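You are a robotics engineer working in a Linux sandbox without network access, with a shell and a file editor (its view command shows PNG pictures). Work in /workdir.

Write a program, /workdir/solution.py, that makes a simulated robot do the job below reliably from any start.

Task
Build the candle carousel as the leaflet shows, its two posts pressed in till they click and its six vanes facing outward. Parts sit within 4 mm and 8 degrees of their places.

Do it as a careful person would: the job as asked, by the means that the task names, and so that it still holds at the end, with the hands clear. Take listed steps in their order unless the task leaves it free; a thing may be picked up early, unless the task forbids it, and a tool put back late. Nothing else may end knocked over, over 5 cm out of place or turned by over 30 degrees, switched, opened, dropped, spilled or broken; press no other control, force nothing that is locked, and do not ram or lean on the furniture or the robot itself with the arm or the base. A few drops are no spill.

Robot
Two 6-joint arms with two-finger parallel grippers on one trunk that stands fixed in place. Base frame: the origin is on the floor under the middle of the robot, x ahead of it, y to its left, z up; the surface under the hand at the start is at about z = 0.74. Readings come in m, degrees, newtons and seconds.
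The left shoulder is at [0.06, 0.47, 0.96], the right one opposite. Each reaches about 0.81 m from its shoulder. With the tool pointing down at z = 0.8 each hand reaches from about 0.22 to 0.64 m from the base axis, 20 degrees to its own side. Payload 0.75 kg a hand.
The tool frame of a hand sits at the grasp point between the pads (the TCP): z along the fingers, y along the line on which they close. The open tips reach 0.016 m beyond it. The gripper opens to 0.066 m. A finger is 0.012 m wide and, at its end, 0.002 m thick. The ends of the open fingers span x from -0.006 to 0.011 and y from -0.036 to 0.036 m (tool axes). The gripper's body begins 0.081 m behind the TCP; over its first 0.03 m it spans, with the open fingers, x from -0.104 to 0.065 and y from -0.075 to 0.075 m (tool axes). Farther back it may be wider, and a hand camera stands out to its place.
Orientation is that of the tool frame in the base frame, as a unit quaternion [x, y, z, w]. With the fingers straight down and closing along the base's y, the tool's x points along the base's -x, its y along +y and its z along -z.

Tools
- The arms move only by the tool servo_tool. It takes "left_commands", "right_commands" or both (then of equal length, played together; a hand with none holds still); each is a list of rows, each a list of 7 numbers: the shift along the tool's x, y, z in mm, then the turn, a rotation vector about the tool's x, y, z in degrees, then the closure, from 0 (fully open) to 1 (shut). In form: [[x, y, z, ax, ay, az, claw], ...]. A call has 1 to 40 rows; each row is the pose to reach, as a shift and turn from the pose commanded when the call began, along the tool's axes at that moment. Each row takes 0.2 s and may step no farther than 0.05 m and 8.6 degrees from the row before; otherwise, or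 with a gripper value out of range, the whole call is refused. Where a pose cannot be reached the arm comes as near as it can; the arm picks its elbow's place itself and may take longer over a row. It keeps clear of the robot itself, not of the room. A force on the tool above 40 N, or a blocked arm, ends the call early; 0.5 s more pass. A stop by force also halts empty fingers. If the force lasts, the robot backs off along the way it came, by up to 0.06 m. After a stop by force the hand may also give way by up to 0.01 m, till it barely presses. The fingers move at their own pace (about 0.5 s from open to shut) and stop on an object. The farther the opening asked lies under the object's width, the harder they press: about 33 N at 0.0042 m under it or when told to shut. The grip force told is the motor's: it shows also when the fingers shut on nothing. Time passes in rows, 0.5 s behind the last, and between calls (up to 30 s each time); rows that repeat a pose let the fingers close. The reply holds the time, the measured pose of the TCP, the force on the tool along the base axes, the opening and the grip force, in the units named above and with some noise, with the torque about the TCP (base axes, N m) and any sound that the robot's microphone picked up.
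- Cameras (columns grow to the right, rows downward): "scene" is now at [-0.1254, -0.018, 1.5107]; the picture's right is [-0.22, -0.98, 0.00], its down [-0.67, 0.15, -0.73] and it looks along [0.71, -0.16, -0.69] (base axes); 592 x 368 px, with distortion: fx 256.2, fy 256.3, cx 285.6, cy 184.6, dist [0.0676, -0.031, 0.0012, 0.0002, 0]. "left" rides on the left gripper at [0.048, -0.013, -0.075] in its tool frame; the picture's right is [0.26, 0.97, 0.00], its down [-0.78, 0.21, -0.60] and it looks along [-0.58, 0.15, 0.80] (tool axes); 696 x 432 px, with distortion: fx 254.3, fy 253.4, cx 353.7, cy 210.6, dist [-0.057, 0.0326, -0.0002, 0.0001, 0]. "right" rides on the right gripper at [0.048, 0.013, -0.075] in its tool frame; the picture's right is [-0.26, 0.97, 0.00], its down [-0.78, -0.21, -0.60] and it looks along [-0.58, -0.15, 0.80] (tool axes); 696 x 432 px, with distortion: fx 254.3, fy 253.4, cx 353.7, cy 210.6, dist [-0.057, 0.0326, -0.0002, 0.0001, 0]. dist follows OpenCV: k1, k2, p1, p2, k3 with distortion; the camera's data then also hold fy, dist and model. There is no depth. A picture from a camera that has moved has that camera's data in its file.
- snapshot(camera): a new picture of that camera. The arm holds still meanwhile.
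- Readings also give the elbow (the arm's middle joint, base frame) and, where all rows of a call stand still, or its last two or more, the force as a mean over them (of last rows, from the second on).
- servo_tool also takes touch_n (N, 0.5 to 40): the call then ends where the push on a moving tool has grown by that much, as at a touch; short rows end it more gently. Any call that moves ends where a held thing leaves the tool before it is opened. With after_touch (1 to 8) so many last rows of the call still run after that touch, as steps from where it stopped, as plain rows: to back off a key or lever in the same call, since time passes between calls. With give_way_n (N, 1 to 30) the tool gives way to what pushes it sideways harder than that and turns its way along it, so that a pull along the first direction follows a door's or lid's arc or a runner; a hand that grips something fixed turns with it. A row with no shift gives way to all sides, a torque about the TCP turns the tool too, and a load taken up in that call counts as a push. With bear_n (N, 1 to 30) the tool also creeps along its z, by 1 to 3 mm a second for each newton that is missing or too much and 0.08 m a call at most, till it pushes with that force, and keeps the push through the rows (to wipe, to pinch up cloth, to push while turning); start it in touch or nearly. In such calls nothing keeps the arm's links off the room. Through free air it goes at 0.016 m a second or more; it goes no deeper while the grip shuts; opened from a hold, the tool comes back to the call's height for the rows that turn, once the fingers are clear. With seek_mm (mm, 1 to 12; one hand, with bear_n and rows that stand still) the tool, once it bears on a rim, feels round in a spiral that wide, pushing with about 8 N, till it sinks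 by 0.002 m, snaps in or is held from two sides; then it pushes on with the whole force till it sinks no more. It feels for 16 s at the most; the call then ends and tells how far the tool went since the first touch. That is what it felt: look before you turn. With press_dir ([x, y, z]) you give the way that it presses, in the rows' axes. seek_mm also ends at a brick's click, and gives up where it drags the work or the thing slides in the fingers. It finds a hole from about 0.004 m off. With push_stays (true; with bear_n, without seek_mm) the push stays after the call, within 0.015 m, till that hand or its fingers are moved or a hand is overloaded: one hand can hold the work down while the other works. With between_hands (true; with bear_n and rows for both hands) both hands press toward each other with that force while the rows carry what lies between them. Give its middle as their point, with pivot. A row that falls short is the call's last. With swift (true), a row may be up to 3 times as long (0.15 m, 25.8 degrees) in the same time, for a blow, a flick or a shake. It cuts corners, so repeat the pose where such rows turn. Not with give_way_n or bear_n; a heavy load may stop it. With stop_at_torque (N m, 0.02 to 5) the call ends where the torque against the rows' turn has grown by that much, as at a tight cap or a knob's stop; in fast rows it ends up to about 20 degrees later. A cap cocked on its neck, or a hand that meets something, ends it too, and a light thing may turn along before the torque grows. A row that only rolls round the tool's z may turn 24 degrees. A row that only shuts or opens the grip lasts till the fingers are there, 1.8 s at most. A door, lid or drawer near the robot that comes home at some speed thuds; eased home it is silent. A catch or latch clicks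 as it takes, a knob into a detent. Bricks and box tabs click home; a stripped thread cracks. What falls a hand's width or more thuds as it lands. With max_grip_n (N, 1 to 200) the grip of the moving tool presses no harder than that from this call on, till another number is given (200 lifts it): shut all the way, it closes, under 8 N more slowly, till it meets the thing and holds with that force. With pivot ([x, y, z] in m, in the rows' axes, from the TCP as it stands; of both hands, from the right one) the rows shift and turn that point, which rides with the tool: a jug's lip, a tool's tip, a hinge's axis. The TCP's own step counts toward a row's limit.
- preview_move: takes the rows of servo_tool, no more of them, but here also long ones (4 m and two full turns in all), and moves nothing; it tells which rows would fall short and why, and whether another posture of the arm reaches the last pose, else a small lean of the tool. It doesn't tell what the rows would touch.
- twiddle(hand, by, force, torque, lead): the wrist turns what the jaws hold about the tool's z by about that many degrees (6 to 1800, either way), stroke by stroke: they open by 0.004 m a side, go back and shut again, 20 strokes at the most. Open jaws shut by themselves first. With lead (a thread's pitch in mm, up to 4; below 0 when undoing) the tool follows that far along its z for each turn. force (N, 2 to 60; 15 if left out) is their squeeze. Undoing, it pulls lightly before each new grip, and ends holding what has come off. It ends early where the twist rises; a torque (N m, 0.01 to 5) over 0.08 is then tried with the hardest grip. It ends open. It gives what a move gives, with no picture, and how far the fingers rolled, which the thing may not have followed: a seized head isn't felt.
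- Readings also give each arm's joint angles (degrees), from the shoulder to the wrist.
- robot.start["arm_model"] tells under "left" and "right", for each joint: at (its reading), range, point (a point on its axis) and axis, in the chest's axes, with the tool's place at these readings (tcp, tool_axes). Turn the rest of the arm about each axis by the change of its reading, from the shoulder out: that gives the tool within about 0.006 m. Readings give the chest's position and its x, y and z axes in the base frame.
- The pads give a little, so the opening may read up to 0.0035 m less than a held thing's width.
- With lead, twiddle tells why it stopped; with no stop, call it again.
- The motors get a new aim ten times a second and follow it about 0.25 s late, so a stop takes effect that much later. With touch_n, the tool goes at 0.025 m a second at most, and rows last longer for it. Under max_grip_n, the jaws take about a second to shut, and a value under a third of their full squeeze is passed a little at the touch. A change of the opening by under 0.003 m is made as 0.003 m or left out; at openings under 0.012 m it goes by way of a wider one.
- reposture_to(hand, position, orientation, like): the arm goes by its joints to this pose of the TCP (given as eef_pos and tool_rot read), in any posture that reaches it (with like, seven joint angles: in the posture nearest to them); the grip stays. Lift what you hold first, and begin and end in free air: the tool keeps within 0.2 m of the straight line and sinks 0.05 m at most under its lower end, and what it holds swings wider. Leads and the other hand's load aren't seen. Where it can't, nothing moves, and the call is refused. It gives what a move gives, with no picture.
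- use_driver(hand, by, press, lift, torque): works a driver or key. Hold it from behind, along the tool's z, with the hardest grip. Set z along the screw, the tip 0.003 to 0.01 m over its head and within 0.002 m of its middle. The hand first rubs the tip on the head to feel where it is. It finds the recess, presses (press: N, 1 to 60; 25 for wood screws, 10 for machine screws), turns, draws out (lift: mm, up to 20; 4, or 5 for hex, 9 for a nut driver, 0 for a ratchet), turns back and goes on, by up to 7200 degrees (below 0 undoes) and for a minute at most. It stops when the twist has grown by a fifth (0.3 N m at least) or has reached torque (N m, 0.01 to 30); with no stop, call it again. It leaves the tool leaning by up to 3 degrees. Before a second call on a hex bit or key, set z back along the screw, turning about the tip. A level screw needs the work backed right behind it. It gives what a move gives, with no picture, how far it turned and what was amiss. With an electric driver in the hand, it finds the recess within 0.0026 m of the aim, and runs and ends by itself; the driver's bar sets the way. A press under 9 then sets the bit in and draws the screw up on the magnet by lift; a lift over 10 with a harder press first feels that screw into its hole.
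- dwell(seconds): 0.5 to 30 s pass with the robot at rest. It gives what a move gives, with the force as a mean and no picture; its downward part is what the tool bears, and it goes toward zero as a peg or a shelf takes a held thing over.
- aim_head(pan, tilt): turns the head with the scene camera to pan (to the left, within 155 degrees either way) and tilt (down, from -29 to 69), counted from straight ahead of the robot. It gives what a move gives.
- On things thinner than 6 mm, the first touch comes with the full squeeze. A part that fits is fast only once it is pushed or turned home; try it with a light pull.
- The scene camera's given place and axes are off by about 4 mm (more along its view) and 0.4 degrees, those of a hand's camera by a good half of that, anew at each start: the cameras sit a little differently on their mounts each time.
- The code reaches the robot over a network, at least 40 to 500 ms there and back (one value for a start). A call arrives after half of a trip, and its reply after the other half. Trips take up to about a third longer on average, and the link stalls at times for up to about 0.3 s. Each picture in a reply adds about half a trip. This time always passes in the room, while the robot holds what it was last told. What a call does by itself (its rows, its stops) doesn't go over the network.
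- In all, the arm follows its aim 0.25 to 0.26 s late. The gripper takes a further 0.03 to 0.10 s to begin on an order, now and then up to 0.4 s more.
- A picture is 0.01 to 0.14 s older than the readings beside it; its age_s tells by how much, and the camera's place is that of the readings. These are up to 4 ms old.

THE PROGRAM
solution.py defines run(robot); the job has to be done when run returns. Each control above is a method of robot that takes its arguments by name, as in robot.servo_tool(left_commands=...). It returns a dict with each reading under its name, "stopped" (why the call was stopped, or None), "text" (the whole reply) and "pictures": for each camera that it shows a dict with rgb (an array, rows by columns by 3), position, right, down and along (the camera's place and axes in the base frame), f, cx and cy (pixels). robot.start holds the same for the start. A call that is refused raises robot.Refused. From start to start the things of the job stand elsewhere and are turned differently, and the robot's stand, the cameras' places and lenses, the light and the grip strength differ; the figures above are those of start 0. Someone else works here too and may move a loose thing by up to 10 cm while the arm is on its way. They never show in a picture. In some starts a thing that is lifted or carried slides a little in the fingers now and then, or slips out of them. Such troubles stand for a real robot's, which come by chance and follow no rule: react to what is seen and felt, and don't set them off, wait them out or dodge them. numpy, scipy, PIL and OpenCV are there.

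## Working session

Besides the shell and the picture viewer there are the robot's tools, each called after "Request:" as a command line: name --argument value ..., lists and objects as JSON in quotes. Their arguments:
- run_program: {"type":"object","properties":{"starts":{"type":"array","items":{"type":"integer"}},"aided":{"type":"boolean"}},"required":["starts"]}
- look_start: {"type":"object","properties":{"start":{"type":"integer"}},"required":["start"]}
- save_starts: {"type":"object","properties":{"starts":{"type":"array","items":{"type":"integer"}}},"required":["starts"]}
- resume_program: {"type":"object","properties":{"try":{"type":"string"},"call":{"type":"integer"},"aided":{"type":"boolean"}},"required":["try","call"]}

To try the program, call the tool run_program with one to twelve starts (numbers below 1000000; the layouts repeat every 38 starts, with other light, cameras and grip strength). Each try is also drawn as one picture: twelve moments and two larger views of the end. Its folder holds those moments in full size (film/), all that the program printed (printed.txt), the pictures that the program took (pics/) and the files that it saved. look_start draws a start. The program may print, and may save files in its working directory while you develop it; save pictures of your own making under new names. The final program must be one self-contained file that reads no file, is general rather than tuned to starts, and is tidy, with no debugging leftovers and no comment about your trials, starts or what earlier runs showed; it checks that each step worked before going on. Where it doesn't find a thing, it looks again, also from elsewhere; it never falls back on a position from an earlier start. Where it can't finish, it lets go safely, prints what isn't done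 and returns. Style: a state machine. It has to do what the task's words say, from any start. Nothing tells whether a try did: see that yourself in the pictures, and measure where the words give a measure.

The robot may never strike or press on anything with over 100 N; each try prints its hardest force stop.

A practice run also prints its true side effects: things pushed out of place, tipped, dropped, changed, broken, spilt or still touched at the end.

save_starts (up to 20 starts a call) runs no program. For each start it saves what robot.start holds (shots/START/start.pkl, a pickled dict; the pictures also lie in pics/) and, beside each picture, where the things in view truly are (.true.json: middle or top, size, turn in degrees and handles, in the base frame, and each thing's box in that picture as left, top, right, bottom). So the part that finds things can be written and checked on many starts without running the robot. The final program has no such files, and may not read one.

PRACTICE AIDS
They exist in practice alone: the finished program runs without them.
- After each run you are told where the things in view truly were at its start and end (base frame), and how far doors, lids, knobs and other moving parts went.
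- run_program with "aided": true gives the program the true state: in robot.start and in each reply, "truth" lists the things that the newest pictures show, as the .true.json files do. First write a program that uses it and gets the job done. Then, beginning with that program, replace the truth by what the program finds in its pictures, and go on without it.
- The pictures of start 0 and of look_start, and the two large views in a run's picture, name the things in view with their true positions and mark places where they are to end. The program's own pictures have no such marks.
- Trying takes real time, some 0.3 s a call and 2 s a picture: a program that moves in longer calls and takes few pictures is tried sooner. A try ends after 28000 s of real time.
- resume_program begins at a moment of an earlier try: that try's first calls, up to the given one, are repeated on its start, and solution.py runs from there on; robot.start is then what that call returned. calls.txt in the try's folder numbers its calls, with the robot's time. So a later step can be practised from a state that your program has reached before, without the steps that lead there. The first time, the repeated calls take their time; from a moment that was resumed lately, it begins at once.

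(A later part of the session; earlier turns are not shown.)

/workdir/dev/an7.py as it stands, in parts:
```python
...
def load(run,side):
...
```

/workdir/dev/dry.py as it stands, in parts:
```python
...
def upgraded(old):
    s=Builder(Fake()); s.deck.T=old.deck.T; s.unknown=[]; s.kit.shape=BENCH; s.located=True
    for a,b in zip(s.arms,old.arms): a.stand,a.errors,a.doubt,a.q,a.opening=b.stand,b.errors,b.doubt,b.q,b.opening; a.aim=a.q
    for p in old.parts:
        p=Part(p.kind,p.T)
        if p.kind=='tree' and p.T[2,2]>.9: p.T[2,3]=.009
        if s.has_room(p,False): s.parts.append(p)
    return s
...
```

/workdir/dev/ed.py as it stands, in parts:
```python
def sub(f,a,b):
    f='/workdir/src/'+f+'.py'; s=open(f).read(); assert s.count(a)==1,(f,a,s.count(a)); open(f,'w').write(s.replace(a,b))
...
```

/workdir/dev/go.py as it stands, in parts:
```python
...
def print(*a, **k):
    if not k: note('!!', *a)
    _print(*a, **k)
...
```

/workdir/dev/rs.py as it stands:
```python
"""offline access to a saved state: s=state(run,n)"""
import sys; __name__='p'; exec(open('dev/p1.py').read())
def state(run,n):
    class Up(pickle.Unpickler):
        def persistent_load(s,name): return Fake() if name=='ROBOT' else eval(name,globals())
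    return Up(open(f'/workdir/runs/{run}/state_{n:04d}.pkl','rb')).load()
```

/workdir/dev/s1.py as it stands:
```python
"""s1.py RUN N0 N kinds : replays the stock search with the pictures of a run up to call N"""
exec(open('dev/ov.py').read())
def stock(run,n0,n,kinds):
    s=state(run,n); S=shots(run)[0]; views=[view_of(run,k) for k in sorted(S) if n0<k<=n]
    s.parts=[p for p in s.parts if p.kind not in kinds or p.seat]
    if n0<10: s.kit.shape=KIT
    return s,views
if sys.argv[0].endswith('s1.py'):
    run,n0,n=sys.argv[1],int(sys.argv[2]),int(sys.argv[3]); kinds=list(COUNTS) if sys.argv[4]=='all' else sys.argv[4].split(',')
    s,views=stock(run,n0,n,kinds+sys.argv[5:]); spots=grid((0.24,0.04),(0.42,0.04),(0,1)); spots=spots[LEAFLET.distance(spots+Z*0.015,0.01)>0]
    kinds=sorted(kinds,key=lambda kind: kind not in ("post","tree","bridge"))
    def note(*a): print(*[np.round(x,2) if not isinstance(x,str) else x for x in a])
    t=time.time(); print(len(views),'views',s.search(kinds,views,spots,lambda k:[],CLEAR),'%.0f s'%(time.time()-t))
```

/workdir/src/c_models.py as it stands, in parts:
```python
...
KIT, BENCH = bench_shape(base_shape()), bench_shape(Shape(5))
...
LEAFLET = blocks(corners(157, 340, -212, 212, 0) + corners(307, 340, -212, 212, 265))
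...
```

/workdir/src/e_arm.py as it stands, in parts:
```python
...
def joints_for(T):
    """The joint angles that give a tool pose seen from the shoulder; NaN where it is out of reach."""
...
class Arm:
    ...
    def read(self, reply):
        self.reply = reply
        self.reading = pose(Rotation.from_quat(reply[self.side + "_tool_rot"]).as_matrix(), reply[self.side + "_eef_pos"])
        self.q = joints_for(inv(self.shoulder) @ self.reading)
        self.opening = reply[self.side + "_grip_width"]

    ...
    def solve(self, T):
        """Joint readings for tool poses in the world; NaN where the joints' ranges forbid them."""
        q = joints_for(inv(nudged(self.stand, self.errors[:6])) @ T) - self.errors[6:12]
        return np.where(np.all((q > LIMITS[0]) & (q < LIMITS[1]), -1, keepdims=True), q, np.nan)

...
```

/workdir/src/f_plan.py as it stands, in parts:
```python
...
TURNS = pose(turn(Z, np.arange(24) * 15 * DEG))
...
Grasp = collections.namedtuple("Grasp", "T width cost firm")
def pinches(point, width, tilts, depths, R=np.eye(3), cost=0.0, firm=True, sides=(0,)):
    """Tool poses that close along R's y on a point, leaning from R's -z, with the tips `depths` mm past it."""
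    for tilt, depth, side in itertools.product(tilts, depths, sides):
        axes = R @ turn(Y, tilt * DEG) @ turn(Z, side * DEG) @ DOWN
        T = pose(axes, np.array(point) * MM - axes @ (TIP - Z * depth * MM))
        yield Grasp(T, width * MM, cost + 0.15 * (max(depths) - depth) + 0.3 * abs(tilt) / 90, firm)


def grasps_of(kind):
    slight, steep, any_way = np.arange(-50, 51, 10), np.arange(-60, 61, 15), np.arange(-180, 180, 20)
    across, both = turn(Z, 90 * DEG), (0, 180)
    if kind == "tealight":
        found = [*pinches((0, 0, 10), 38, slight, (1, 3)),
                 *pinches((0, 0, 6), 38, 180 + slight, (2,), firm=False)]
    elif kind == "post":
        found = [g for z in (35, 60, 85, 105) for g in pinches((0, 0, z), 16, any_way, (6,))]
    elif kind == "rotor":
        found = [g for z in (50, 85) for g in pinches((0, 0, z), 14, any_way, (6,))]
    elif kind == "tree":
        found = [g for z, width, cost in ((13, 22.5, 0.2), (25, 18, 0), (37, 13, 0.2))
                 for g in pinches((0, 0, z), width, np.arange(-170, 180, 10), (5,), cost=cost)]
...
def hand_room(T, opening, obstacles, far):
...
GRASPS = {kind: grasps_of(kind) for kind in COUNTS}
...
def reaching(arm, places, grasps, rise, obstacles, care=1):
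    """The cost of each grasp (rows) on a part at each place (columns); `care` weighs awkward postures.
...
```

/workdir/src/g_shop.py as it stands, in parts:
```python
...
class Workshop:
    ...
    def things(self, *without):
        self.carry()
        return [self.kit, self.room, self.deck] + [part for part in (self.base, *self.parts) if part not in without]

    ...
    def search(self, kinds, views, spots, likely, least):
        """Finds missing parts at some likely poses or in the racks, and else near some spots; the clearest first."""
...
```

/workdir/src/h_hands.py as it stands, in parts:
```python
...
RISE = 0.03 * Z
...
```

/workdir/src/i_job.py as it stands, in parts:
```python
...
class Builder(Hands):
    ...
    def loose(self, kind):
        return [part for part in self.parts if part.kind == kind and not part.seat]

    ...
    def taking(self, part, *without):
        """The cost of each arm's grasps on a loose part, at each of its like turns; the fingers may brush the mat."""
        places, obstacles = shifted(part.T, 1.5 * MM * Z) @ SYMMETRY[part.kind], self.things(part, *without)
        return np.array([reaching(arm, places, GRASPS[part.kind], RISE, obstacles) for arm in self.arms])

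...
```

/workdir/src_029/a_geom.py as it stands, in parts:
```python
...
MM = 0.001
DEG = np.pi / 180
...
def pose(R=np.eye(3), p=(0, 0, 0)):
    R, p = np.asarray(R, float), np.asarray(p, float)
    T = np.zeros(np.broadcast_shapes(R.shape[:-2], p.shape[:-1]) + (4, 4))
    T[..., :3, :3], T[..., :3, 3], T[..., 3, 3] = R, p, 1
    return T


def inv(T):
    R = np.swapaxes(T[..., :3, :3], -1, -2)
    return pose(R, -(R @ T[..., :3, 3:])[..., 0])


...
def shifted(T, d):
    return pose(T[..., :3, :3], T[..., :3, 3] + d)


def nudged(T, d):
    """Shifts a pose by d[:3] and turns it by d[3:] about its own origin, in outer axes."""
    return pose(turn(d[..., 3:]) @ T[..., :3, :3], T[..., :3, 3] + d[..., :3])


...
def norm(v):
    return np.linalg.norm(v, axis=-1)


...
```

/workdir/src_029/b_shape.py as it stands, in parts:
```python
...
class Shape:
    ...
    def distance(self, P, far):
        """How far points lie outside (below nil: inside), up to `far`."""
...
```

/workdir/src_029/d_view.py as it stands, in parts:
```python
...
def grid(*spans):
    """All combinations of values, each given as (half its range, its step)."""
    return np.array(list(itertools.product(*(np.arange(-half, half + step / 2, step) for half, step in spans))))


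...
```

```bash
cd /workdir; cat src/e_arm.py; cat /tmp/s57.txt
```

```text
# ----------------------------------------------------------------------------- arms

SHOULDERS = {"left": np.array([0.06, 0.47, 0.96]), "right": np.array([0.06, -0.47, 0.96])}
UPPER, BEND, FORE, HAND = np.hypot(0.3, 0.05955), np.arctan2(0.05955, 0.3), 0.3, 0.1997
LIMITS = np.array([[-120, -95, 20, -160, 10, -168], [120, 69, 140, 160, 120, 168]]) * DEG
FULL_OPENING = 0.066
TIP = np.array([2.0, 0, 16]) * MM                               # the middle of the fingertips in the tool frame
STIFFNESS = np.array([140, 280, 400, 85, 130, 85])              # N m a radian
MASSES = (0.8, (0, 0, 0.18)), (0.75, (0, 0, 0.15)), (0.85, (-0.008, 0, -0.115))
SAG = np.array([0, 0.17, 0.1, 0.6, 0.45, 0.6]) * DEG            # for each N m of weight
FRICTION = np.array([0.13, 0.55, 0.38, 0.18, 0.22, 0.18]) * DEG
LOADED_FRICTION = np.array([0, 0.075, 0, 0, 0, 0]) * DEG
CALIBRATION = np.array([7 * MM] * 3 + [0.6 * DEG] * 3 + [3 * DEG] * 6 + [2 * MM] * 3 + [0.25 * DEG] * 3)
STEADINESS = np.diag([0.3 * MM] * 3 + [0.06 * DEG] * 3) ** 2


def links(q):
    """The poses of upper arm, forearm and tool, seen from the shoulder."""
    q = np.moveaxis(q, -1, 0)
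    upper, fore = euler("ZY", q[0], q[1] + BEND), euler("ZY", q[0], q[1] + q[2])
    hand = fore @ euler("ZYZ", *q[3:])
    elbow = upper[..., 2] * UPPER
    return pose(upper), pose(fore, elbow), pose(hand, elbow + fore[..., 2] * FORE + hand[..., 2] * HAND)


def joints_for(T):
    """The joint angles that give a tool pose seen from the shoulder; NaN where it is out of reach."""
    x, y, z = np.moveaxis(T[..., :3, 3] - T[..., :3, 2] * HAND, -1, 0)
    cos = (x * x + y * y + z * z - UPPER ** 2 - FORE ** 2) / (2 * UPPER * FORE)
    bend, swing = np.arccos(np.clip(cos, -1, 1)), np.arctan2(y, x)
    lean = np.arctan2(np.hypot(x, y), z) - np.arctan2(FORE * np.sin(bend), UPPER + FORE * np.cos(bend))
    M = np.swapaxes(euler("ZY", swing, lean + bend), -1, -2) @ T[..., :3, :3]
    q = np.stack([swing, lean - BEND, bend + BEND, np.arctan2(M[..., 1, 2], M[..., 0, 2]),
                  np.arccos(np.clip(M[..., 2, 2], -1, 1)), np.arctan2(M[..., 2, 1], -M[..., 2, 0])], -1)
    return np.where((cos > 1)[..., None], np.nan, q)


def jacobian(q):
    return gap(links(q + 1e-6 * np.eye(6))[2], links(q)[2]).T / 1e-6


def lead(q, slack):
    """How far the joints' aims lie beyond their angles, against the arm's weight and their friction."""
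    probes = np.asarray(q)[..., None, :] + np.vstack([np.zeros(6), 1e-6 * np.eye(6)])
    energy = 9.81 * sum(mass * apply(T, middle)[..., 2] for T, (mass, middle) in zip(links(probes), MASSES))
    burden = (energy[..., 1:] - energy[..., :1]) / 1e-6
    return SAG * burden + slack * (FRICTION + LOADED_FRICTION * np.abs(burden))


def hand_bodies(T, opening):
    fingers = [Body(shape, T @ pose(p=Y * side * opening / 2), halo=1 * MM) for shape, side in zip(FINGERS, (1, -1))]
    return fingers + [Body(PALM, T, halo=3 * MM)]


class Trouble(Exception):
    """A step went wrong in a way that a fresh look may mend."""


class Arm:
    """One arm: where it truly is, as its camera has taught, and how to move it against its friction."""

    def __init__(self, robot, side):
        self.robot, self.side = robot, side
        self.shoulder = pose(p=SHOULDERS[side])
        self.stand = self.shoulder.copy()
        self.errors = np.zeros(18)  # of the stand, the joints' zeros and the camera's mount
        self.doubt = np.diag(CALIBRATION ** 2)
        self.sightings = []
        self.slack = np.zeros(6)    # from -1 to 1: which way each joint's friction is taken up
        self.rest = np.array([-15 * np.sign(SHOULDERS[side][1]), -25, 100, 0, 85, 0]) * DEG
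        self.claw = 0.0
        self.clicks = 0
        self.held = None
        self.other = None
        self.venture = None         # the tool pose that the hand is working toward
        self.mishaps = []           # those that came to nothing in the step at hand
        self.read(robot.start)
        self.aim = self.q + lead(self.q, 0)
        self.mount = inv(self.reading) @ camera_pose(robot.start["pictures"][side])

    def read(self, reply):
        self.reply = reply
        self.reading = pose(Rotation.from_quat(reply[self.side + "_tool_rot"]).as_matrix(), reply[self.side + "_eef_pos"])
        self.q = joints_for(inv(self.shoulder) @ self.reading)
        self.opening = reply[self.side + "_grip_width"]

    def servo(self, rows, **options):
        """Plays rows, and tells why they ended early if they did."""
        reply = self.robot.servo_tool(**{self.side + "_commands": rows}, **options)
        self.read(reply)
        self.other.read(reply)
        self.clicks += "snap" in reply["text"]
        if reply["stopped"] or "out of reach" in reply["text"]:
            self.slack, self.aim = np.zeros(6), self.q
            return reply["stopped"] or "out of reach"
        return None

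    def links(self, q=None, errors=None):
        errors = self.errors if errors is None else errors
        stand = nudged(self.stand, errors[..., :6])
        return [stand @ T for T in links((self.q if q is None else q) + errors[..., 6:12])]

    def tool(self, q=None):
        return self.links(q)[2]

    def lens(self, errors=None):
        """The camera's pose in the tool frame."""
        return nudged(self.mount, (self.errors if errors is None else errors)[..., 12:])

    def solve(self, T):
        """Joint readings for tool poses in the world; NaN where the joints' ranges forbid them."""
        q = joints_for(inv(nudged(self.stand, self.errors[:6])) @ T) - self.errors[6:12]
        return np.where(np.all((q > LIMITS[0]) & (q < LIMITS[1]), -1, keepdims=True), q, np.nan)

    def bodies(self):
        upper, fore, tool = self.links()
        return hand_bodies(tool, self.opening) + [Body(UPPER_ARM, upper, halo=5 * MM), Body(FOREARM, fore, halo=5 * MM)]

    def camera(self, q):
        """The camera's pose at joint readings q, and how it changes with each of the errors."""
        errors = self.errors + np.vstack([np.zeros(18), 1e-6 * np.eye(18)])
        T = self.links(np.asarray(q)[..., None, :], errors)[2] @ self.lens(errors)
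        return T[..., 0, :, :], np.swapaxes(gap(T[..., 1:, :, :], T[..., :1, :, :]), -1, -2) / 1e-6

    def vagueness(self):
        """How far the tool may lie from where it is thought to be."""
        J = self.camera(self.q)[1][:3]
        return np.sqrt(np.linalg.eigvalsh(J @ self.doubt @ J.T)[-1])

    def learn(self, q, T, spread):
        """Fits the errors anew, with one more sighting of the camera's true pose."""
        self.sightings.append((q, T, np.linalg.inv(spread + STEADINESS)))
        q, T, weight = map(np.array, zip(*self.sightings))
        for _ in range(3):
            expected, J = self.camera(q)
            miss = gap(T, expected)
            trust = 1 / (1 + np.einsum("ni,nij,nj->n", miss, weight, miss) / 30 * (len(q) > 5))
            JW = np.swapaxes(J, 1, 2) @ weight * trust[:, None, None]
            self.doubt = np.linalg.inv((JW @ J).sum(0) + np.diag(CALIBRATION ** -2))
            self.errors = self.errors + self.doubt @ (np.einsum("nij,nj->i", JW, miss) - self.errors / CALIBRATION ** 2)

    def send(self, goals):
        """Moves the joints' aims through the given ones, a row each where the rows' limits allow."""
        aims = [self.aim]
        for goal in goals:
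            for n in itertools.count(1):
                steps = np.linspace(aims[-1], goal, n + 1)
                T = links(steps)[2]
                step = gap(T[1:], T[:-1])
                if norm(step[:, :3]).max() < 0.049 and norm(step[:, 3:]).max() < 8.4 * DEG:
                    break
            aims += list(steps[1:])
        T = links(np.array(aims))[2]
        for first in range(0, len(T) - 1, 40):
            rows = inv(T[first]) @ T[first + 1:first + 41]
            rows = np.c_[rows[:, :3, 3] / MM, turn_of(rows[:, :3, :3]) / DEG, np.full(len(rows), self.claw)]
            self.aim = aims[first + len(rows)]
            stop = self.servo(rows.tolist())
            if stop:
                raise Trouble(f"the {self.side} arm was stopped: {stop}")

    def follow(self, path, speed=1.0):
        """Moves through joint readings, taking up each joint's friction the way it is to go."""
        path = np.vstack([self.q, path])
        fine = np.vstack([np.linspace(a, b, 8, endpoint=False) for a, b in zip(path, path[1:])] + [path[-1]])
        T = links(fine)[2]
        step = gap(T[1:], T[:-1])
        length = np.r_[0, np.cumsum(np.maximum(norm(step[:, :3]) / 0.044, norm(step[:, 3:]) / (7.6 * DEG)) + 1e-9)]
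        pace = np.ones(int(np.ceil(length[-1] / speed)))
        pace = np.r_[0.5, pace, 0.5, 0.2] if len(pace) > 1 and speed > 0.2 else pace
        marks = np.r_[0, np.cumsum(pace)] / pace.sum() * length[-1]
        rows = np.stack([np.interp(marks, length, column) for column in fine.T], 1)
        slack = [self.slack]
        for change in np.diff(rows, axis=0):
            slack.append(slack[-1] + np.clip(np.abs(change) / (0.06 * DEG), 0, 1) * (np.sign(change) - slack[-1]))
        self.slack = slack[-1]
        self.send(rows + lead(rows, np.array([slack[1]] + slack[1:])))
        idle = lead(self.q, 0)
        moved = ((self.q - path[0]) * self.slack > 0.2 * DEG) & (np.abs(self.slack) > 0.7)
        felt = np.clip((self.aim - self.q - idle) / (lead(self.q, 1) - idle), -1, 1)
        self.slack = np.where(moved, np.sign(self.slack), felt)
        self.aim = self.q + lead(self.q, self.slack)

    def postures(self, *poses):
        """The joint readings along straight lines through tool poses."""
        way, poses = [], (self.tool(), *poses)
        for start, end in zip(poses, poses[1:]):
            step = gap(end, start)
            n = 1 + int(max(norm(step[:3]) / 0.012, norm(step[3:]) / (3 * DEG)))
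            way += list(nudged(start, np.outer(np.arange(1, n + 1) / n, step)))
        path = self.solve(np.array(way))
        if not np.abs(np.diff(np.vstack([self.q, path]), axis=0)).max() < 60 * DEG:
            raise Trouble(f"the {self.side} arm is at the end of its reach")
        return path

    def line(self, *poses, speed=0.25):
        self.follow(self.postures(*poses), speed)

    def peck(self, T, lift, learning):
        """Rises above a tool pose and comes down on it, each time with the joints' friction set alike.

        With `learning` the way is free, so where it ends beside the pose, the aims are taken to be off by that.
        """
        top, bottom = self.postures(shifted(T, lift))[-1], self.postures(T)[-1]
        slack = np.where(bottom > top, 1, -1)
        run_up = top - slack * np.maximum(0.2 * DEG - np.abs(bottom - top) / 2, 0)
        way = np.linspace(top, bottom, 5)[[0, 0, 1, 2, 3, 4]]
        self.send([run_up + lead(top, -slack)] * 2 + list(way + lead(way, slack)))
        blocked = norm((self.tool() - T)[:3, 3]) > 11 * MM
        self.aim = self.aim + 0.65 * (learning and not blocked) * (self.q - bottom)
        self.relax()
        if blocked:
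            raise Trouble(f"something is in the {self.side} hand's way")

    def sink(self, shift, force=np.zeros(3), twist=np.eye(4)):
        """Moves on slowly from where the tool is, with a push behind it."""
        start, end = self.q, self.postures(shifted(twist @ self.tool(), shift))[-1]
        slack = np.clip((end - start) / (0.02 * DEG * norm(shift) / MM), -1, 1)
        way = np.linspace(start, end, 2 + int(norm(shift) / (2.5 * MM)))
        self.send(way + lead(way, slack) + self.torques(force) / STIFFNESS)
        self.relax()

    def torques(self, force):
        """What the joints have to give for the fingertips to push with a force in the world."""
        force, q = self.stand[:3, :3].T @ force, self.q + self.errors[6:12]
        return jacobian(q).T @ np.r_[force, np.cross(links(q)[2][:3, :3] @ TIP, force)]

    def bear(self, force):
        """Changes the aims, by what the motors tell of their effort, so that they push with a force."""
        felt = self.reply.get(self.side + "_mean force", self.reply[self.side + "_contact_force"])
        given = -jacobian(self.q).T @ np.r_[felt, self.reply[self.side + "_wrist_torque"]]
        aim = self.aim + 0.8 * (self.torques(force) - given) / STIFFNESS
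        self.slack = np.zeros(6)
        self.send([(self.aim + aim) / 2] + [aim] * 4)

    def relax(self):
        """Gives up any push, so that the arm neither creeps nor springs; a joint that moves tells of a wrong aim."""
        self.slack = np.zeros(6)
        for _ in range(2):
            before, idle = self.q, self.q + lead(self.q, 0)
            if np.abs(idle - self.aim).max() > 0.12 * DEG:
                self.send(np.linspace(self.aim, idle, 3)[1:])
            moved = np.abs(self.q - before) > 0.35 * DEG
            self.aim = np.where(moved, self.q + lead(self.q, 0.7 * np.sign(self.q - before)), self.aim)
            if not moved.any():
                break

    def grip(self, opening, force=200):
        self.claw = float(np.clip(1 - opening / FULL_OPENING, 0, 1))
        self.servo([[0.0] * 6 + [self.claw]] * 2, max_grip_n=force)
```

```bash
cd /workdir; export OMP_NUM_THREADS=1; cat > /tmp/r.py <<'EOF'
import sys; sys.argv=['x']
exec(open('dev/dry.py').read())
S=upgraded(state('029_start64',225))
p=S.loose('tealight')[-1]; p.T=pose(p=(.209,.259,0))
print([(q.kind,np.rint(q.T[:3,3]/MM).tolist()) for q in S.parts])
arm=S.arms[0]
print(arm.stand[:3,3], arm.errors[6:12]/DEG)
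for tilt in (30,40,50,60,65,70):
    g=Grasp(*map(np.array,zip(*pinches((0,0,10),38,(tilt,-tilt),(1,3)))))
    T=(p.T@TURNS)[None]@g.T[:,None]
    q=joints_for(inv(nudged(arm.stand,arm.errors[:6]))@T)-arm.errors[6:12]
    ok=np.isfinite(q).all(-1)
    if ok.any():
        i=np.unravel_index(np.argmax(np.where(ok,q[...,2],-9)),ok.shape)
        print(tilt,(q[i]/DEG).round(),ok.sum(),np.isfinite(arm.solve(T)).all(-1).sum(),reaching(arm,shifted(p.T,1.5*MM*Z)@TURNS,g,RISE,S.things(p)).min(),reaching(arm,shifted(p.T,1.5*MM*Z)@TURNS,g,RISE,[]).min(), hand_room(T[i][None],.049,S.things(p),.01), hand_room(T[i][None],.049,[p],.01))
    else: print(tilt,'no')
EOF
python /tmp/r.py; cat /tmp/s57.txt; ps aux | grep s1.py | head -3
```

```text
[('post', [-111.0, 101.0, 7.0]), ('post', [101.0, 270.0, 4.0]), ('tree', [101.0, 165.0, 9.0]), ('tree', [101.0, 215.0, 9.0]), ('bridge', [110.0, -225.0, 12.0]), ('tealight', [57.0, -39.0, 13.0]), ('tealight', [56.0, 42.0, 13.0]), ('tealight', [-61.0, 39.0, 13.0]), ('rotor', [-22.0, 345.0, 0.0]), ('hub', [18.0, 191.0, -0.0]), ('vane', [-140.0, -150.0, 1.0]), ('vane', [-25.0, -215.0, 1.0]), ('vane', [-95.0, -287.0, 3.0]), ('vane', [-138.0, -45.0, 6.0]), ('vane', [9.0, -297.0, 7.0]), ('vane', [-106.0, -388.0, -1.0]), ('tealight', [209.0, 259.0, 0.0])]
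[-0.42  0.63  0.21] [-0.31  0.22  0.35  0.73  0.27 -2.42]
30 no
40 [-30.  69.  38.  -0.  32. 182.] 12 0 inf inf [-0.02] [0.01]
50 [-30.  64.  53.   1.  12. 180.] 20 10 inf 2.3183306395363603 [-0.02] [0.01]
60 [-30.  64.  61. 175.   5.   6.] 20 8 inf 4.047015050770099 [-0.03] [0.01]
65 [-30.  65.  63. 177.  13.   4.] 20 8 inf 3.8945533018852734 [-0.03] [0.01]
70 [-30.  66.  65. 178.  21.   3.] 20 8 inf 3.5488626815181963 [-0.03] [0.01]
agent    20745  0.0  0.0   7696  3236 ?        S    23:11   0:00 timeout 550 python dev/s1.py 029_start57 0 63 all
agent    20826  0.0  0.0   4320  2616 ?        S    23:12   0:00 grep s1.py
```

```bash
cd /workdir; export OMP_NUM_THREADS=1; cat >> /tmp/r.py <<'EOF'
g=GRASPS['tealight']
for b in S.things(p):
    c=reaching(arm,shifted(p.T,1.5*MM*Z)@TURNS,g,RISE,[b]); print(getattr(b,'kind',b.shape is BENCH),np.rint(b.T[:3,3]/MM),c.min().round(2),np.isfinite(c).sum())
near=sorted([o for o in S.parts if not o.seat and o is not p],key=lambda o:norm((o.T-p.T)[:2,3]))
print([o.kind for o in near[:4]], S.taking(p,*near[:4]).min(), S.taking(p,*near).min())
EOF
python /tmp/r.py | tail -22; sed -n 1,170p src/c_models.py
```

```text
70 [-30.  66.  65. 178.  21.   3.] 20 8 inf 3.5488626815181963 [-0.03] [0.01]
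True [0. 0. 0.] inf 0
False [0. 0. 0.] 2.32 6
False [-479.  155. -749.] 2.32 8
base [0. 0. 0.] 2.32 8
post [-111.  101.    7.] 2.32 8
post [101. 270.   4.] inf 0
tree [101. 165.   9.] 2.32 8
tree [101. 215.   9.] 2.53 4
bridge [ 110. -225.   12.] 2.32 8
tealight [ 57. -39.  13.] 2.32 8
tealight [56. 42. 13.] 2.32 8
tealight [-61.  39.  13.] 2.32 8
rotor [-22. 345.   0.] 2.53 4
hub [ 18. 191.  -0.] 2.32 8
vane [-140. -150.    1.] 2.32 8
vane [ -25. -215.    1.] 2.32 8
vane [ -95. -287.    3.] 2.32 8
vane [-138.  -45.    6.] 2.32 8
vane [   9. -297.    7.] 2.32 8
vane [-106. -388.   -1.] 2.32 8
['post', 'tree', 'tree', 'hub'] inf inf
# ----------------------------------------------------------------------------- the kit
# The world frame lies on the mat under the middle of the base, x toward the leaflet. Sizes in mm.

MAT_HEIGHT = 0.749
MAT = (-200, 359, -350, 350)
MAT_THICK = 9
BASE_TOP = 17
RECESSES = [(x, y) for x in (58.15, -58.15) for y in (40.7, -40.7)]
POST_HOLES = [(0, 72), (0, -72)]
TREE_HOLES = [(29, 0), (-29, 0)]
DISC_TOP = 25.6
VANE_RING = 33
HUB_TOP = 15.2
BLADE = turn(X, 27.8 * DEG)
BLADE_HEIGHT = 26


COUNTS = dict(tealight=4, post=2, rotor=1, tree=2, bridge=1, hub=1, vane=6)
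PERIODS = dict(rotor=180 * DEG, hub=60 * DEG)  # the parts that spin, and the turns after which they look the same
RACKED = {  # where the racks hold parts: x, y, z and the turn in degrees
    "post": [(100, 320, 4, 0), (100, 270, 4, 0)],
    "tree": [(100, 215, 9, 0), (100, 165, 9, 0)],
    "rotor": [(-5, 290, 0, 0)],
    "bridge": [(110, -225, 12, 0)],
    "vane": [(x, y, 0.5, spin) for x in (-140, -25) for y in (-150, -215, -280) for spin in (0, 90, 180, 270)],
}


def base_shape():
    s = turned_shape(5, (96.3, 0), (96.3, BASE_TOP))
    for radius, holes in ((20.2, RECESSES), (3.9, POST_HOLES), (2.9, [(0, 0)])):
        for at in holes:
            s.ring(radius, BASE_TOP, at)
    return s


def bench_shape(s):
    """Adds the racks, the mat and the leaflet to a shape."""
    for x in (-140, -25):
        s.box(x - 12.1, x + 12.1, -305, -125, 0, 15.6)
        for y in (-150, -215, -280):
            s.square(7.2, 15.6, (x, y))
    s.box(84.1, 116.3, 140, 345, 0, 15.5)
    s.box(-35, 25, 250, 330, 0, 17.6)
    for y in (-175, -275):
        s.box(90.3, 130, y - 5.9, y + 5.9, 0, 11.6)
    s.step = 10
    s.box(*MAT, -MAT_THICK, 0)
    s.box(0, 3, -210, 210, 0, 300, R=turn(Y, 30 * DEG), p=(156.9, 0, 5.5))
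    return s.done()


def corners(x0, x1, y0, y1, *heights):
    return list(itertools.product((x0, x1), (y0, y1), heights))


def blocks(*solids):
    s = Shape(50)
    for solid in solids:
        s.solid(solid)
    return s.done()


def turned_shape(step, *profile, sharp=26):
    s = Shape(step)
    s.lathe([(0, profile[0][1]), *profile, (0, profile[-1][1])], sharp)
    return s


def rotor_shape():
    s = turned_shape(4, (2.9, 0), (2.9, 18.4), (42.9, 18.4), (42.9, DISC_TOP), (7, DISC_TOP), (7, 99.6), (2.9, 99.6),
                     (2.9, 159.2))
    for at in TREE_HOLES:
        s.ring(2.9, DISC_TOP, at)
    return s


def post_shape():
    grooves = [(r, z + dz) for z in (26.7, 102.3) for r, dz in ((8, -2.5), (6.3, 0), (8, 2.5))]
    return turned_shape(3, (3.9, 0), (3.9, 11.8), (8, 11.8), *grooves, (8, 117.2), (3.9, 117.2), (3.9, 128.5))


def tree_shape():
    return turned_shape(2, (2.85, 0), (2.85, 6.7), (11.8, 6.7), (11, 17.5), (8.9, 19.8), (9.4, 19.8), (8.4, 30.3),
                        (6.5, 32.5), (7, 32.5), (6, 43), (3.2, 46), (0.3, 52.3), sharp=46)


def bridge_shape():
    s = Shape(4)
    s.box(-12.05, 12.05, -85, 85, 0, 8.8)
    for radius, at in ((3.4, (0, 0)), (4.1, POST_HOLES[0]), (4.1, POST_HOLES[1])):
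        s.ring(radius, 8.8, at)
    return s


def hub_shape():
    s = turned_shape(3.5, (42.6, 0), (42.6, HUB_TOP), (9.6, HUB_TOP), (9.6, 33.2), (5.9, 38))
    for spin in np.arange(6) * 60 * DEG:
        s.square(7.3, HUB_TOP, VANE_RING * turn(Z, spin)[:2, 0], spin)
    return s


def vane_shape():
    s = Shape(2.5)
    s.box(-3.4, 3.4, -3.4, 3.4, 0, 15.1, hidden=("top",))
    s.box(-5.75, 5.75, -5.75, 5.75, 15.1, 35)
    half = [(5.75, 5.2), (56.7, 18), (61.6, 17.6), (65.8, 14.6), (68, 10.2)]
    s.prism([(x, -w) for x, w in half] + half[::-1], -1.3, 1.3, BLADE, (0, 0, BLADE_HEIGHT), hidden=(9,))
    return s


SWEEP = turned_shape(20, (104, 14), (104, 38)).done()  # the room that the vanes take as the hub turns
KIT, BENCH = bench_shape(base_shape()), bench_shape(Shape(5))
KIT_ITEMS = blocks(*(hull.points / MM for hull, _ in KIT.hulls if hull.points[:, 2].max() > 0))
LEAFLET = blocks(corners(157, 340, -212, 212, 0) + corners(307, 340, -212, 212, 265))
ROOM = blocks(corners(-245, 500, -900, 900, -60, -MAT_THICK), corners(-100, 500, -900, -440, -MAT_THICK, 60),
              LEAFLET.corners / MM)           # the table, whatever lies beside the mat, and the leaflet's stand
HAZE = blocks(corners(-245, 300, -450, 450, 0, 165))  # where parts not yet found may stand
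SHAPES = {
    "base": base_shape().done(),
    "tealight": turned_shape(3, (18.9, 0), (19, 15.7)).done(),
    "post": post_shape().done(),
    "rotor": rotor_shape().done(),
    "tree": tree_shape().done(),
    "bridge": bridge_shape().done(),
    "hub": hub_shape().done(),
    "vane": vane_shape().done(),
}


# ----------------------------------------------------------------------------- the robot's shape

def finger_shape():
    """The finger on the tool's +y side, shut."""
    cuts = [corners(-3.5, 7.5, 0.2, 2, 16), corners(-10.5, 10.5, 1.4, 9.5, 0), corners(-25.5, 16.5, 4, 26, -35),
            corners(-29, 25, 4.5, 29, -42) + corners(-32, 26, 5, 30, -52) + corners(-28, 21, 5.5, 30, -58),
            corners(-25, 19, 6, 30, -80)]
    s = Shape(0)
    for s.step, piece in ((2.5, cuts[0] + cuts[1]), (5, cuts[1] + cuts[2]), (10, cuts[2] + cuts[3]),
                          (14, corners(-25, 19, 5.5, 30, -58) + cuts[4])):
        s.solid(piece)
    return s


def mirrored(shape):
    s = Shape(0)
    for hull, step in shape.hulls:
        s.step = step / MM
        s.solid(hull.points * [1, -1, 1] / MM)
    return s


def palm_shape():
    """The rail, the two cameras and the wrist."""
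    s = Shape(14)
    s.solid(corners(-34, 20, -77, 77, -78, -106))
    s.solid(corners(15, 64, -27, 27, -69, -93))
    s.solid(corners(-104, -62, -24, 24, -90, -132) + corners(-62, -34, -24, 24, -104, -126))
    s.step = 22
    s.solid(corners(-38, 30, -32, 32, -106, -215))
    return s


FINGERS = finger_shape().done(), mirrored(finger_shape()).done()
PALM = palm_shape().done()
UPPER_ARM = turned_shape(35, (55, 0), (50, 340)).done()
FOREARM = turned_shape(25, (45, -30), (36, 320)).done()
DECK = blocks(corners(-300, 130, -600, 600, 0, 835), corners(-300, 178, -380, 380, 0, 860))
```

```bash
cd /workdir; export OMP_NUM_THREADS=1; cat > /tmp/r.py <<'EOF'
import sys; sys.argv=['x']
exec(open('dev/dry.py').read())
S=upgraded(state('029_start64',225))
p=S.loose('tealight')[-1]; p.T=pose(p=(.209,.259,0))
arm=S.arms[0]
near=sorted([o for o in S.parts if not o.seat and o is not p],key=lambda o:norm((o.T-p.T)[:2,3]))
for tilt in (38,40,42,44,46,48,50,55):
  for z in (10,12):
    g=Grasp(*map(np.array,zip(*pinches((0,0,z),38,(tilt,-tilt),(1,3)))))
    c=reaching(arm,shifted(p.T,1.5*MM*Z)@TURNS,g,RISE,S.things(p,*near)); print(tilt,z,c.min().round(2),np.isfinite(c).sum(),end=' | ')
  print()
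EOF
python /tmp/r.py | tail -22; cat /tmp/s57.txt; python - <<'EOF'
import pickle
s=pickle.load(open('/workdir/shots/3/start.pkl','rb'))
for j in s['arm_model']['left']['joints'] if 'joints' in s['arm_model']['left'] else s['arm_model']['left'].items(): print(j)
EOF
```

```text
38 10 inf 0 | 38 12 inf 0 | 
40 10 inf 0 | 40 12 inf 0 | 
42 10 3.1 2 | 42 12 3.05 2 | 
44 10 2.34 4 | 44 12 2.29 6 | 
46 10 2.52 8 | 46 12 2.47 8 | 
48 10 2.95 3 | 48 12 2.28 6 | 
50 10 inf 0 | 50 12 inf 0 | 
55 10 inf 0 | 55 12 inf 0 | 
('at', [-28.4, 2.49, 0.0, 92.65, -0.1, 87.1, -28.39])
('range', [[-175.0, 175.0], [-104.0, 70.0], [0.0, 0.0], [2.0, 178.0], [-175.0, 175.0], [-105.0, 126.0], [-175.0, 175.0]])
('point', [[0.06, 0.47, -0.048], [0.06, 0.47, 0.0], [0.06, 0.47, 0.0], [0.1238, 0.5045, 0.2971], [0.299, 0.5992, 0.2792], [0.3867, 0.6466, 0.2702], [0.383, 0.6448, 0.1656]])
('axis', [[0.0, 0.0, -1.0], [-0.4756, 0.8797, 0.0], [0.0, 0.0, 0.0], [-0.4756, 0.8797, 0.0], [-0.8761, -0.4737, 0.0896], [-0.4755, 0.8797, 0.0018], [0.0352, 0.017, 0.9992]])
('slides', [False, False, False, False, False, False, False])
('tcp', [0.3797, 0.6432, 0.0706])
('tool_axes', [[-0.9994, -0.0005, 0.0344], [-0.0011, 0.9999, -0.0169], [-0.0344, -0.017, -0.9993]])
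```

```bash
cd /workdir; export OMP_NUM_THREADS=1; cat > /tmp/e.py <<'EOF'
exec(open('/workdir/dev/ed.py').read())
sub('src/f_plan.py',"found = [*pinches((0, 0, 10), 38, slight, (1, 3)),","found = [*pinches((0, 0, 10), 38, np.arange(-55, 56, 5), (1, 3)),")
EOF
python /tmp/e.py; cat dev/ed.py; cat dev/lib2.py | head; timeout 550 python dev/dry.py 029_start64 225 209 259; cat /tmp/s57.txt
```

```text
def sub(f,a,b):
    f='/workdir/src/'+f+'.py'; s=open(f).read(); assert s.count(a)==1,(f,a,s.count(a)); open(f,'w').write(s.replace(a,b))
def between(f,a,b,new):
    f='/workdir/src/'+f+'.py'; s=open(f).read(); assert s.count(a)==1,(f,a,s.count(a)); i=s.index(a); j=s.index(b,i) if b else len(s); open(f,'w').write(s[:i]+new+s[j:])
import sys,pickle,json,time,os,glob
sys.path.insert(0,'/workdir/dev')
for f in sorted(glob.glob('/workdir/src/[a-y]*_*.py')): exec(compile(open(f).read(),f,'exec'))
from mont import mont
np.set_printoptions(precision=2,suppress=True,linewidth=200)
U=np.array([MM]*3+[DEG]*3)
def overlay(v,bodies,others=(),s=2,crop=None,flip=True):
    im=cv2.resize(v.rgb[...,::-1],None,fx=s,fy=s,interpolation=cv2.INTER_CUBIC)
    for b in bodies:
        _,P,t,w=v.edges_of(b,(*bodies,*others))

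tealight r 0.3 [0 0 9] [-0. -0. -1.] d0.0/inf 
tealight r 0.4 [0 0 9] [-0.  0. -1.] d0.0/inf 
tealight r 0.6 [0 0 9] [ 0.1  0.1 -1. ] d0.0/inf 
tealight l inf [1 0 9] [ 0.8  0.  -0.6] make_way: no hand reaches a tealight

tealight l inf [1 0 9] [ 0.8  0.  -0.6] make_way: no hand reaches a tealight

tealight l inf [1 0 9] [ 0.8  0.  -0.6] make_way: no hand reaches a tealight

tealight l inf [1 0 9] [ 0.8  0.  -0.6] make_way: no hand reaches a tealight

tealight l inf [1 0 9] [ 0.8  0.  -0.6] make_way: no hand reaches a tealight

tealight l inf [1 0 9] [ 0.8  0.  -0.6] make_way: no hand reaches a tealight
calls [72] cpu 8Traceback (most recent call last):
  File "/tmp/e.py", line 2, in <module>
    sub('src/f_plan.py',"found = [*pinches((0, 0, 10), 38, slight, (1, 3)),","found = [*pinches((0, 0, 10), 38, np.arange(-55, 56, 5), (1, 3)),")
    ~~~^^^^^^^^^^^^^^^^^^^^^^^^^^^^^^^^^^^^^^^^^^^^^^^^^^^^^^^^^^^^^^^^^^^^^^^^^^^^^^^^^^^^^^^^^^^^^^^^^^^^^^^^^^^^^^^^^^^^^^^^^^^^^^^^^^^^^^^^^^
  File "<string>", line 2, in sub
FileNotFoundError: [Errno 2] No such file or directory: '/workdir/src/src/f_plan.py.py'
```

```bash
cd /workdir; export OMP_NUM_THREADS=1; sed -i "s#'src/f_plan.py'#'f_plan'#" /tmp/e.py; python /tmp/e.py;  timeout 550 python dev/dry.py 029_start64 225 209 259; cat /tmp/s57.txt
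```

```text
tealight r 0.3 [0 0 9] [-0. -0. -1.] d0.0/inf 
tealight r 0.4 [0 0 9] [-0.  0. -1.] d0.0/inf 
tealight r 0.6 [0 0 9] [ 0.1  0.1 -1. ] d0.0/inf 
tealight l inf [1 0 9] [ 0.8  0.  -0.6] aside post left 2.3334244565339737 [100.56 270.45   3.91] [ -0.    -5.91 103.96] [-0.   -0.98 -0.17] laid [-140.  300.    7.] [-0.2  1.  -0. ] 
tealight l 42.7 [ 2 -1  8] [ 0.6 -0.4 -0.7] dinf/inf laid [-65. 135.   6.] [-0.  0.  1.] 
tealight r 0.7 [0 0 9] [ 0.   0.2 -1. ] d0.4/inf 
post l 3.9 [ 0 -6 34] [ 0.  -0.2 -1. ] dinf/3.1 d0.0/inf press 0.0 
post l 4.1 [ 0 -6 36] [-0.   0.2 -1. ] dinf/3.1 d0.0/inf press 0.2 
rotor l 5.3 [ 3  4 47] [ 0.4  0.8 -0.5] dinf/4.6 d1.3/inf 
tree l 8.0 [ 0 -4 34] [-0.  -0.9 -0.5] rev 29*1 r rotor 0.0 
tree l 5.0 [ 0 -4 34] [-0.  -0.9 -0.5] d2.8/inf 
tree r 9.5 [ 3  1 33] [ 0.6  0.2 -0.8] rev -90*1 r rotor 0.2 
tree r 5.4 [ 3  1 33] [ 0.6  0.2 -0.8] d2.0/inf rev 59*1 r rotor 0.1 
bridge r 0.4 [0 0 2] [-0. -0. -1.] d0.2/inf 
hub r 2.0 [ 3 -1 20] [ 0.6  0.1 -0.8] d0.8/inf 
vane r 0.1 [ 1  0 23] [ 0.1 -0.  -1. ] d0.0/inf 
vane r 0.5 [ 1  0 23] [ 0.1  0.  -1. ] d0.2/inf 
vane r 2.4 [ 0 -1 31] [ 0.1 -0.1 -1. ] d1.1/inf 
vane l 5.4 [47  1 27] [-0.1 -0.8 -0.6] dinf/3.3 d0.2/inf 
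vane r 8.4 [0 3 6] [-0.2 -0.1 -1. ] dinf/7.4 dinf/3.5 d0.4/inf 
vane r 8.7 [0 3 6] [ 0.  -0.3 -1. ] dinf/7.6 dinf/3.7 d0.4/inf The carousel is built.
calls [635] cpu 80
    admit post 0.78 [100.38 270.37   3.89] [-0. -0.  1.]
    admit post 0.78 [100.58 320.4    3.77] [-0. -0.  1.]
    admit tree 0.82 [100.19 164.83   9.14] [0.   0.01 1.  ]
    admit tree 0.78 [100.29 215.07   9.09] [-0.    0.01  1.  ]
    admit bridge 0.89 [ 109.97 -225.08   11.98] [-0.  0.  1.]
    admit tealight 0.87 [-150.01  268.8    -0.1 ] [-0.01 -0.06  1.  ]
    admit tealight 0.83 [-152.01   42.98    0.47] [0.   0.08 1.  ]
    admit tealight 0.77 [-121.88  188.38    3.13] [-0.13 -0.2   0.97]
    admit tealight 0.75 [-137.19  360.25   -3.75] [0.01 0.31 0.95]
    admit hub 0.82 [ -0.93 197.    -0.07] [-0. -0.  1.]
    admit vane 0.86 [-138.91  -38.09    6.99] [ 0.68 -0.73  0.02]
    admit vane 0.83 [  51.07 -322.73    6.76] [-0.89 -0.46 -0.01]
    admit vane 0.83 [ -59.92 -218.12    1.96] [0.66 0.14 0.74]
    admit vane 0.75 [ 171.23 -271.7     6.4 ] [ 0.93 -0.34  0.12]
    admit vane 0.73 [ -40.06 -339.44    6.69] [-0.18 -0.95 -0.25]
    admit vane 0.64 [-151.48 -337.42    5.78] [ 0.99 -0.11  0.03]
26 views False 134 s
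```

```bash
cd /workdir; ls runs/029_start57 | grep -v state_ | head; grep -v '^  ' runs/029_start57/notes.txt | cut -c1-900 | head -8; python - <<'EOF'
import json
t=json.load(open('/workdir/shots/19/pics/000_scene.true.json'))
print(type(t))
for x in (t if isinstance(t,list) else t.get('things',t)): print(x if not isinstance(x,dict) else {k:v for k,v in x.items() if k in('name','middle','top','turn','size')})
EOF
```

```text
calls.txt
film
film.png
log.pkl
notes.txt
pics
printed.txt
solution.py
== look_round n=0 t=0 cpu=1
== choose n=4 t=6.7 cpu=3
== take_stock n=4 t=6.7 cpu=3
[('post', [101.0, 320.0, 4.0]), ('post', [100.0, 270.0, 4.0]), ('tree', [100.0, 165.0, 9.0]), ('tree', [100.0, 215.0, 9.0]), ('bridge', [110.0, -225.0, 12.0]), ('tealight', [-152.0, 44.0, -0.0]), ('tealight', [-123.0, 186.0, -0.0]), ('tealight', [-150.0, 268.0, -0.0]), ('tealight', [-137.0, 360.0, -3.0]), ('rotor', [-3.0, 197.0, -11.0]), ('vane', [51.0, -323.0, 7.0]), ('vane', [-139.0, -38.0, 7.0]), ('vane', [-60.0, -218.0, 2.0]), ('vane', [-40.0, -340.0, 7.0]), ('vane', [-152.0, -337.0, 6.0]), ('vane', [171.0, -271.0, 7.0])]
== choose n=63 t=153.0 cpu=133
== fetch n=63 t=153.0 cpu=133
fetch tealight left 0.490 [-152.01   44.15   -0.04] [ 0.09 -0.15  9.02] [ 0.09 -0.15 -0.98] [ 0.1  -0.15 -0.98]
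== deliver n=74 t=187.2 cpu=134
<class 'dict'>
{'name': 'red tealight', 'size': [0.038, 0.038, 0.016]}
{'name': 'red tealight', 'size': [0.038, 0.038, 0.016]}
{'name': 'red tealight', 'size': [0.038, 0.038, 0.016]}
{'name': 'red tealight', 'size': [0.038, 0.038, 0.016]}
{'name': 'carousel rotor', 'size': [0.086, 0.086, 0.16]}
{'name': 'little tree', 'size': [0.024, 0.024, 0.052]}
{'name': 'little tree', 'size': [0.024, 0.024, 0.052]}
{'name': 'bridge bar', 'size': [0.17, 0.024, 0.009]}
{'name': 'vane hub', 'size': [0.086, 0.085, 0.038]}
{'name': 'carousel vane', 'size': [0.074, 0.033, 0.036]}
{'name': 'carousel vane', 'size': [0.074, 0.033, 0.036]}
{'name': 'carousel vane', 'size': [0.074, 0.033, 0.036]}
{'name': 'carousel vane', 'size': [0.074, 0.033, 0.036]}
{'name': 'carousel vane', 'size': [0.074, 0.033, 0.036]}
{'name': 'carousel vane', 'size': [0.074, 0.033, 0.036]}
{'name': 'carousel post', 'size': [0.016, 0.016, 0.129]}
```

```bash
cd /workdir; export OMP_NUM_THREADS=1; cat > /tmp/r.py <<'EOF'
import sys; sys.argv=['x']
exec(open('dev/s1.py').read())
s,views=stock('029_start57',0,63,['hub','rotor']); spots=grid((0.24,0.04),(0.42,0.04),(0,1)); spots=spots[LEAFLET.distance(spots+Z*0.015,0.01)>0]
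def note(*a): print(*[np.round(x,2) if not isinstance(x,str) else x for x in a])
J=s.judge
def judge(kind,T,views,doubt):
    m,p=J(kind,T,views,doubt)
    if m>.25: print('  ',kind,(T[:3,3]/MM).round(),'->',(p.T[:3,3]/MM).round(1),p.T[:3,2].round(2),'%.2f'%m)
    return m,p
s.judge=judge
print(s.search(['rotor','hub'],views,spots,lambda k:[],.5))
EOF
python /tmp/r.py; python - <<'EOF'
import json
t=json.load(open('/workdir/shots/19/pics/000_scene.true.json'))
for x in t['things']:
    if 'rotor' in x['name'] or 'hub' in x['name']: print(x)
EOF
```

```text
   rotor [ -6. 197.  -8.] -> [ -4.4 196.4 -10.9] [0.18 0.02 0.98] 0.43
   rotor [ -2. 190.  -7.] -> [ -1.  190.4 -13.5] [0.   0.31 0.95] 0.41
   rotor [-12. 393.  -8.] -> [-11.8 393.7 -10.6] [0.03 0.08 1.  ] 0.38
   rotor [  4. 196.  -6.] -> [  3.7 195.6 -12.7] [-0.25  0.06  0.97] 0.38
   rotor [  1. 199.  -6.] -> [  0.5 198.  -11.7] [-0.11 -0.07  0.99] 0.46
   rotor [  0. 192.   0.] -> [  0.3 191.5 -10.4] [-0.08  0.29  0.95] 0.39
   rotor [ -9. 393. -12.] -> [ -9.8 393.1 -11. ] [-0.05  0.1   0.99] 0.33
   rotor [-13. 385. -13.] -> [-12.9 385.2 -16.1] [0.04 0.36 0.93] 0.38
   rotor [ -6. 197.  -1.] -> [ -5.4 196.1  -7.2] [0.25 0.05 0.97] 0.35
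   rotor [ -7. 193.  -3.] -> [ -5.8 192.8  -7.7] [0.26 0.23 0.94] 0.35
   rotor [ -2. 200.  -3.] -> [ -0.4 198.1  -9.6] [-0.02 -0.08  1.  ] 0.46
   rotor [-10. 387.  -6.] -> [-10.7 388.6  -6.1] [0.01 0.35 0.94] 0.29
   hub [ -1. 196.   3.] -> [ -0.9 197.   -0.1] [-0. -0.  1.] 0.82
   hub [  2. 200.  26.] -> [  1.4 197.9  19.4] [-0.26 -0.11 -0.96] 0.62
   hub [ -2. 194.  33.] -> [ -1.  194.8  27. ] [ 0.    0.31 -0.95] 0.47
   hub [ -2. 198.  13.] -> [ -2.3 196.2   3.8] [0.11 0.1  0.99] 0.62
   hub [ -4. 198.  12.] -> [ -0.5 198.4   4.4] [-0.16 -0.18  0.97] 0.53
   hub [ -8. 191.  38.] -> [ -7.  192.2  35.6] [-0.27  0.04 -0.96] 0.30
   hub [ -9. 189.  12.] -> [ -6.  192.3  10.6] [-0.58 -0.22  0.78] 0.28
   hub [-42.  60.  38.] -> [-42.   59.2  35.7] [-0.28  0.57 -0.77] 0.39
   hub [-33.  58.  37.] -> [-33.1  57.   33.7] [-0.2   0.34 -0.92] 0.36
   hub [-44.  60.  46.] -> [-42.4  58.6  41.7] [-0.21  0.55 -0.81] 0.35
   hub [-42.  56.  35.] -> [-40.6  54.5  34.6] [ 0.05 -0.15 -0.99] 0.34
   hub [-33.  58.  10.] -> [-31.8  54.8   8.4] [-0.23  0.05  0.97] 0.27
   hub [-43.  57.  49.] -> [-41.9  55.1  46. ] [-0.19 -0.23 -0.95] 0.35
    admit hub 0.82 [ -0.93 197.    -0.07] [-0. -0.  1.]
False
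{'name': 'carousel rotor', 'centre': [0.468, 0.392, 0.814], 'size': [0.086, 0.086, 0.16], 'yaw': -114.0, 'tilt': 21, 'foot_top_z': [0.72, 0.908], 'box': [183, 162, 217, 200]}
{'name': 'vane hub', 'centre': [0.479, 0.189, 0.768], 'size': [0.086, 0.085, 0.038], 'yaw': -13.0, 'tilt': 0, 'foot_top_z': [0.749, 0.787], 'box': [244, 182, 269, 203]}
```

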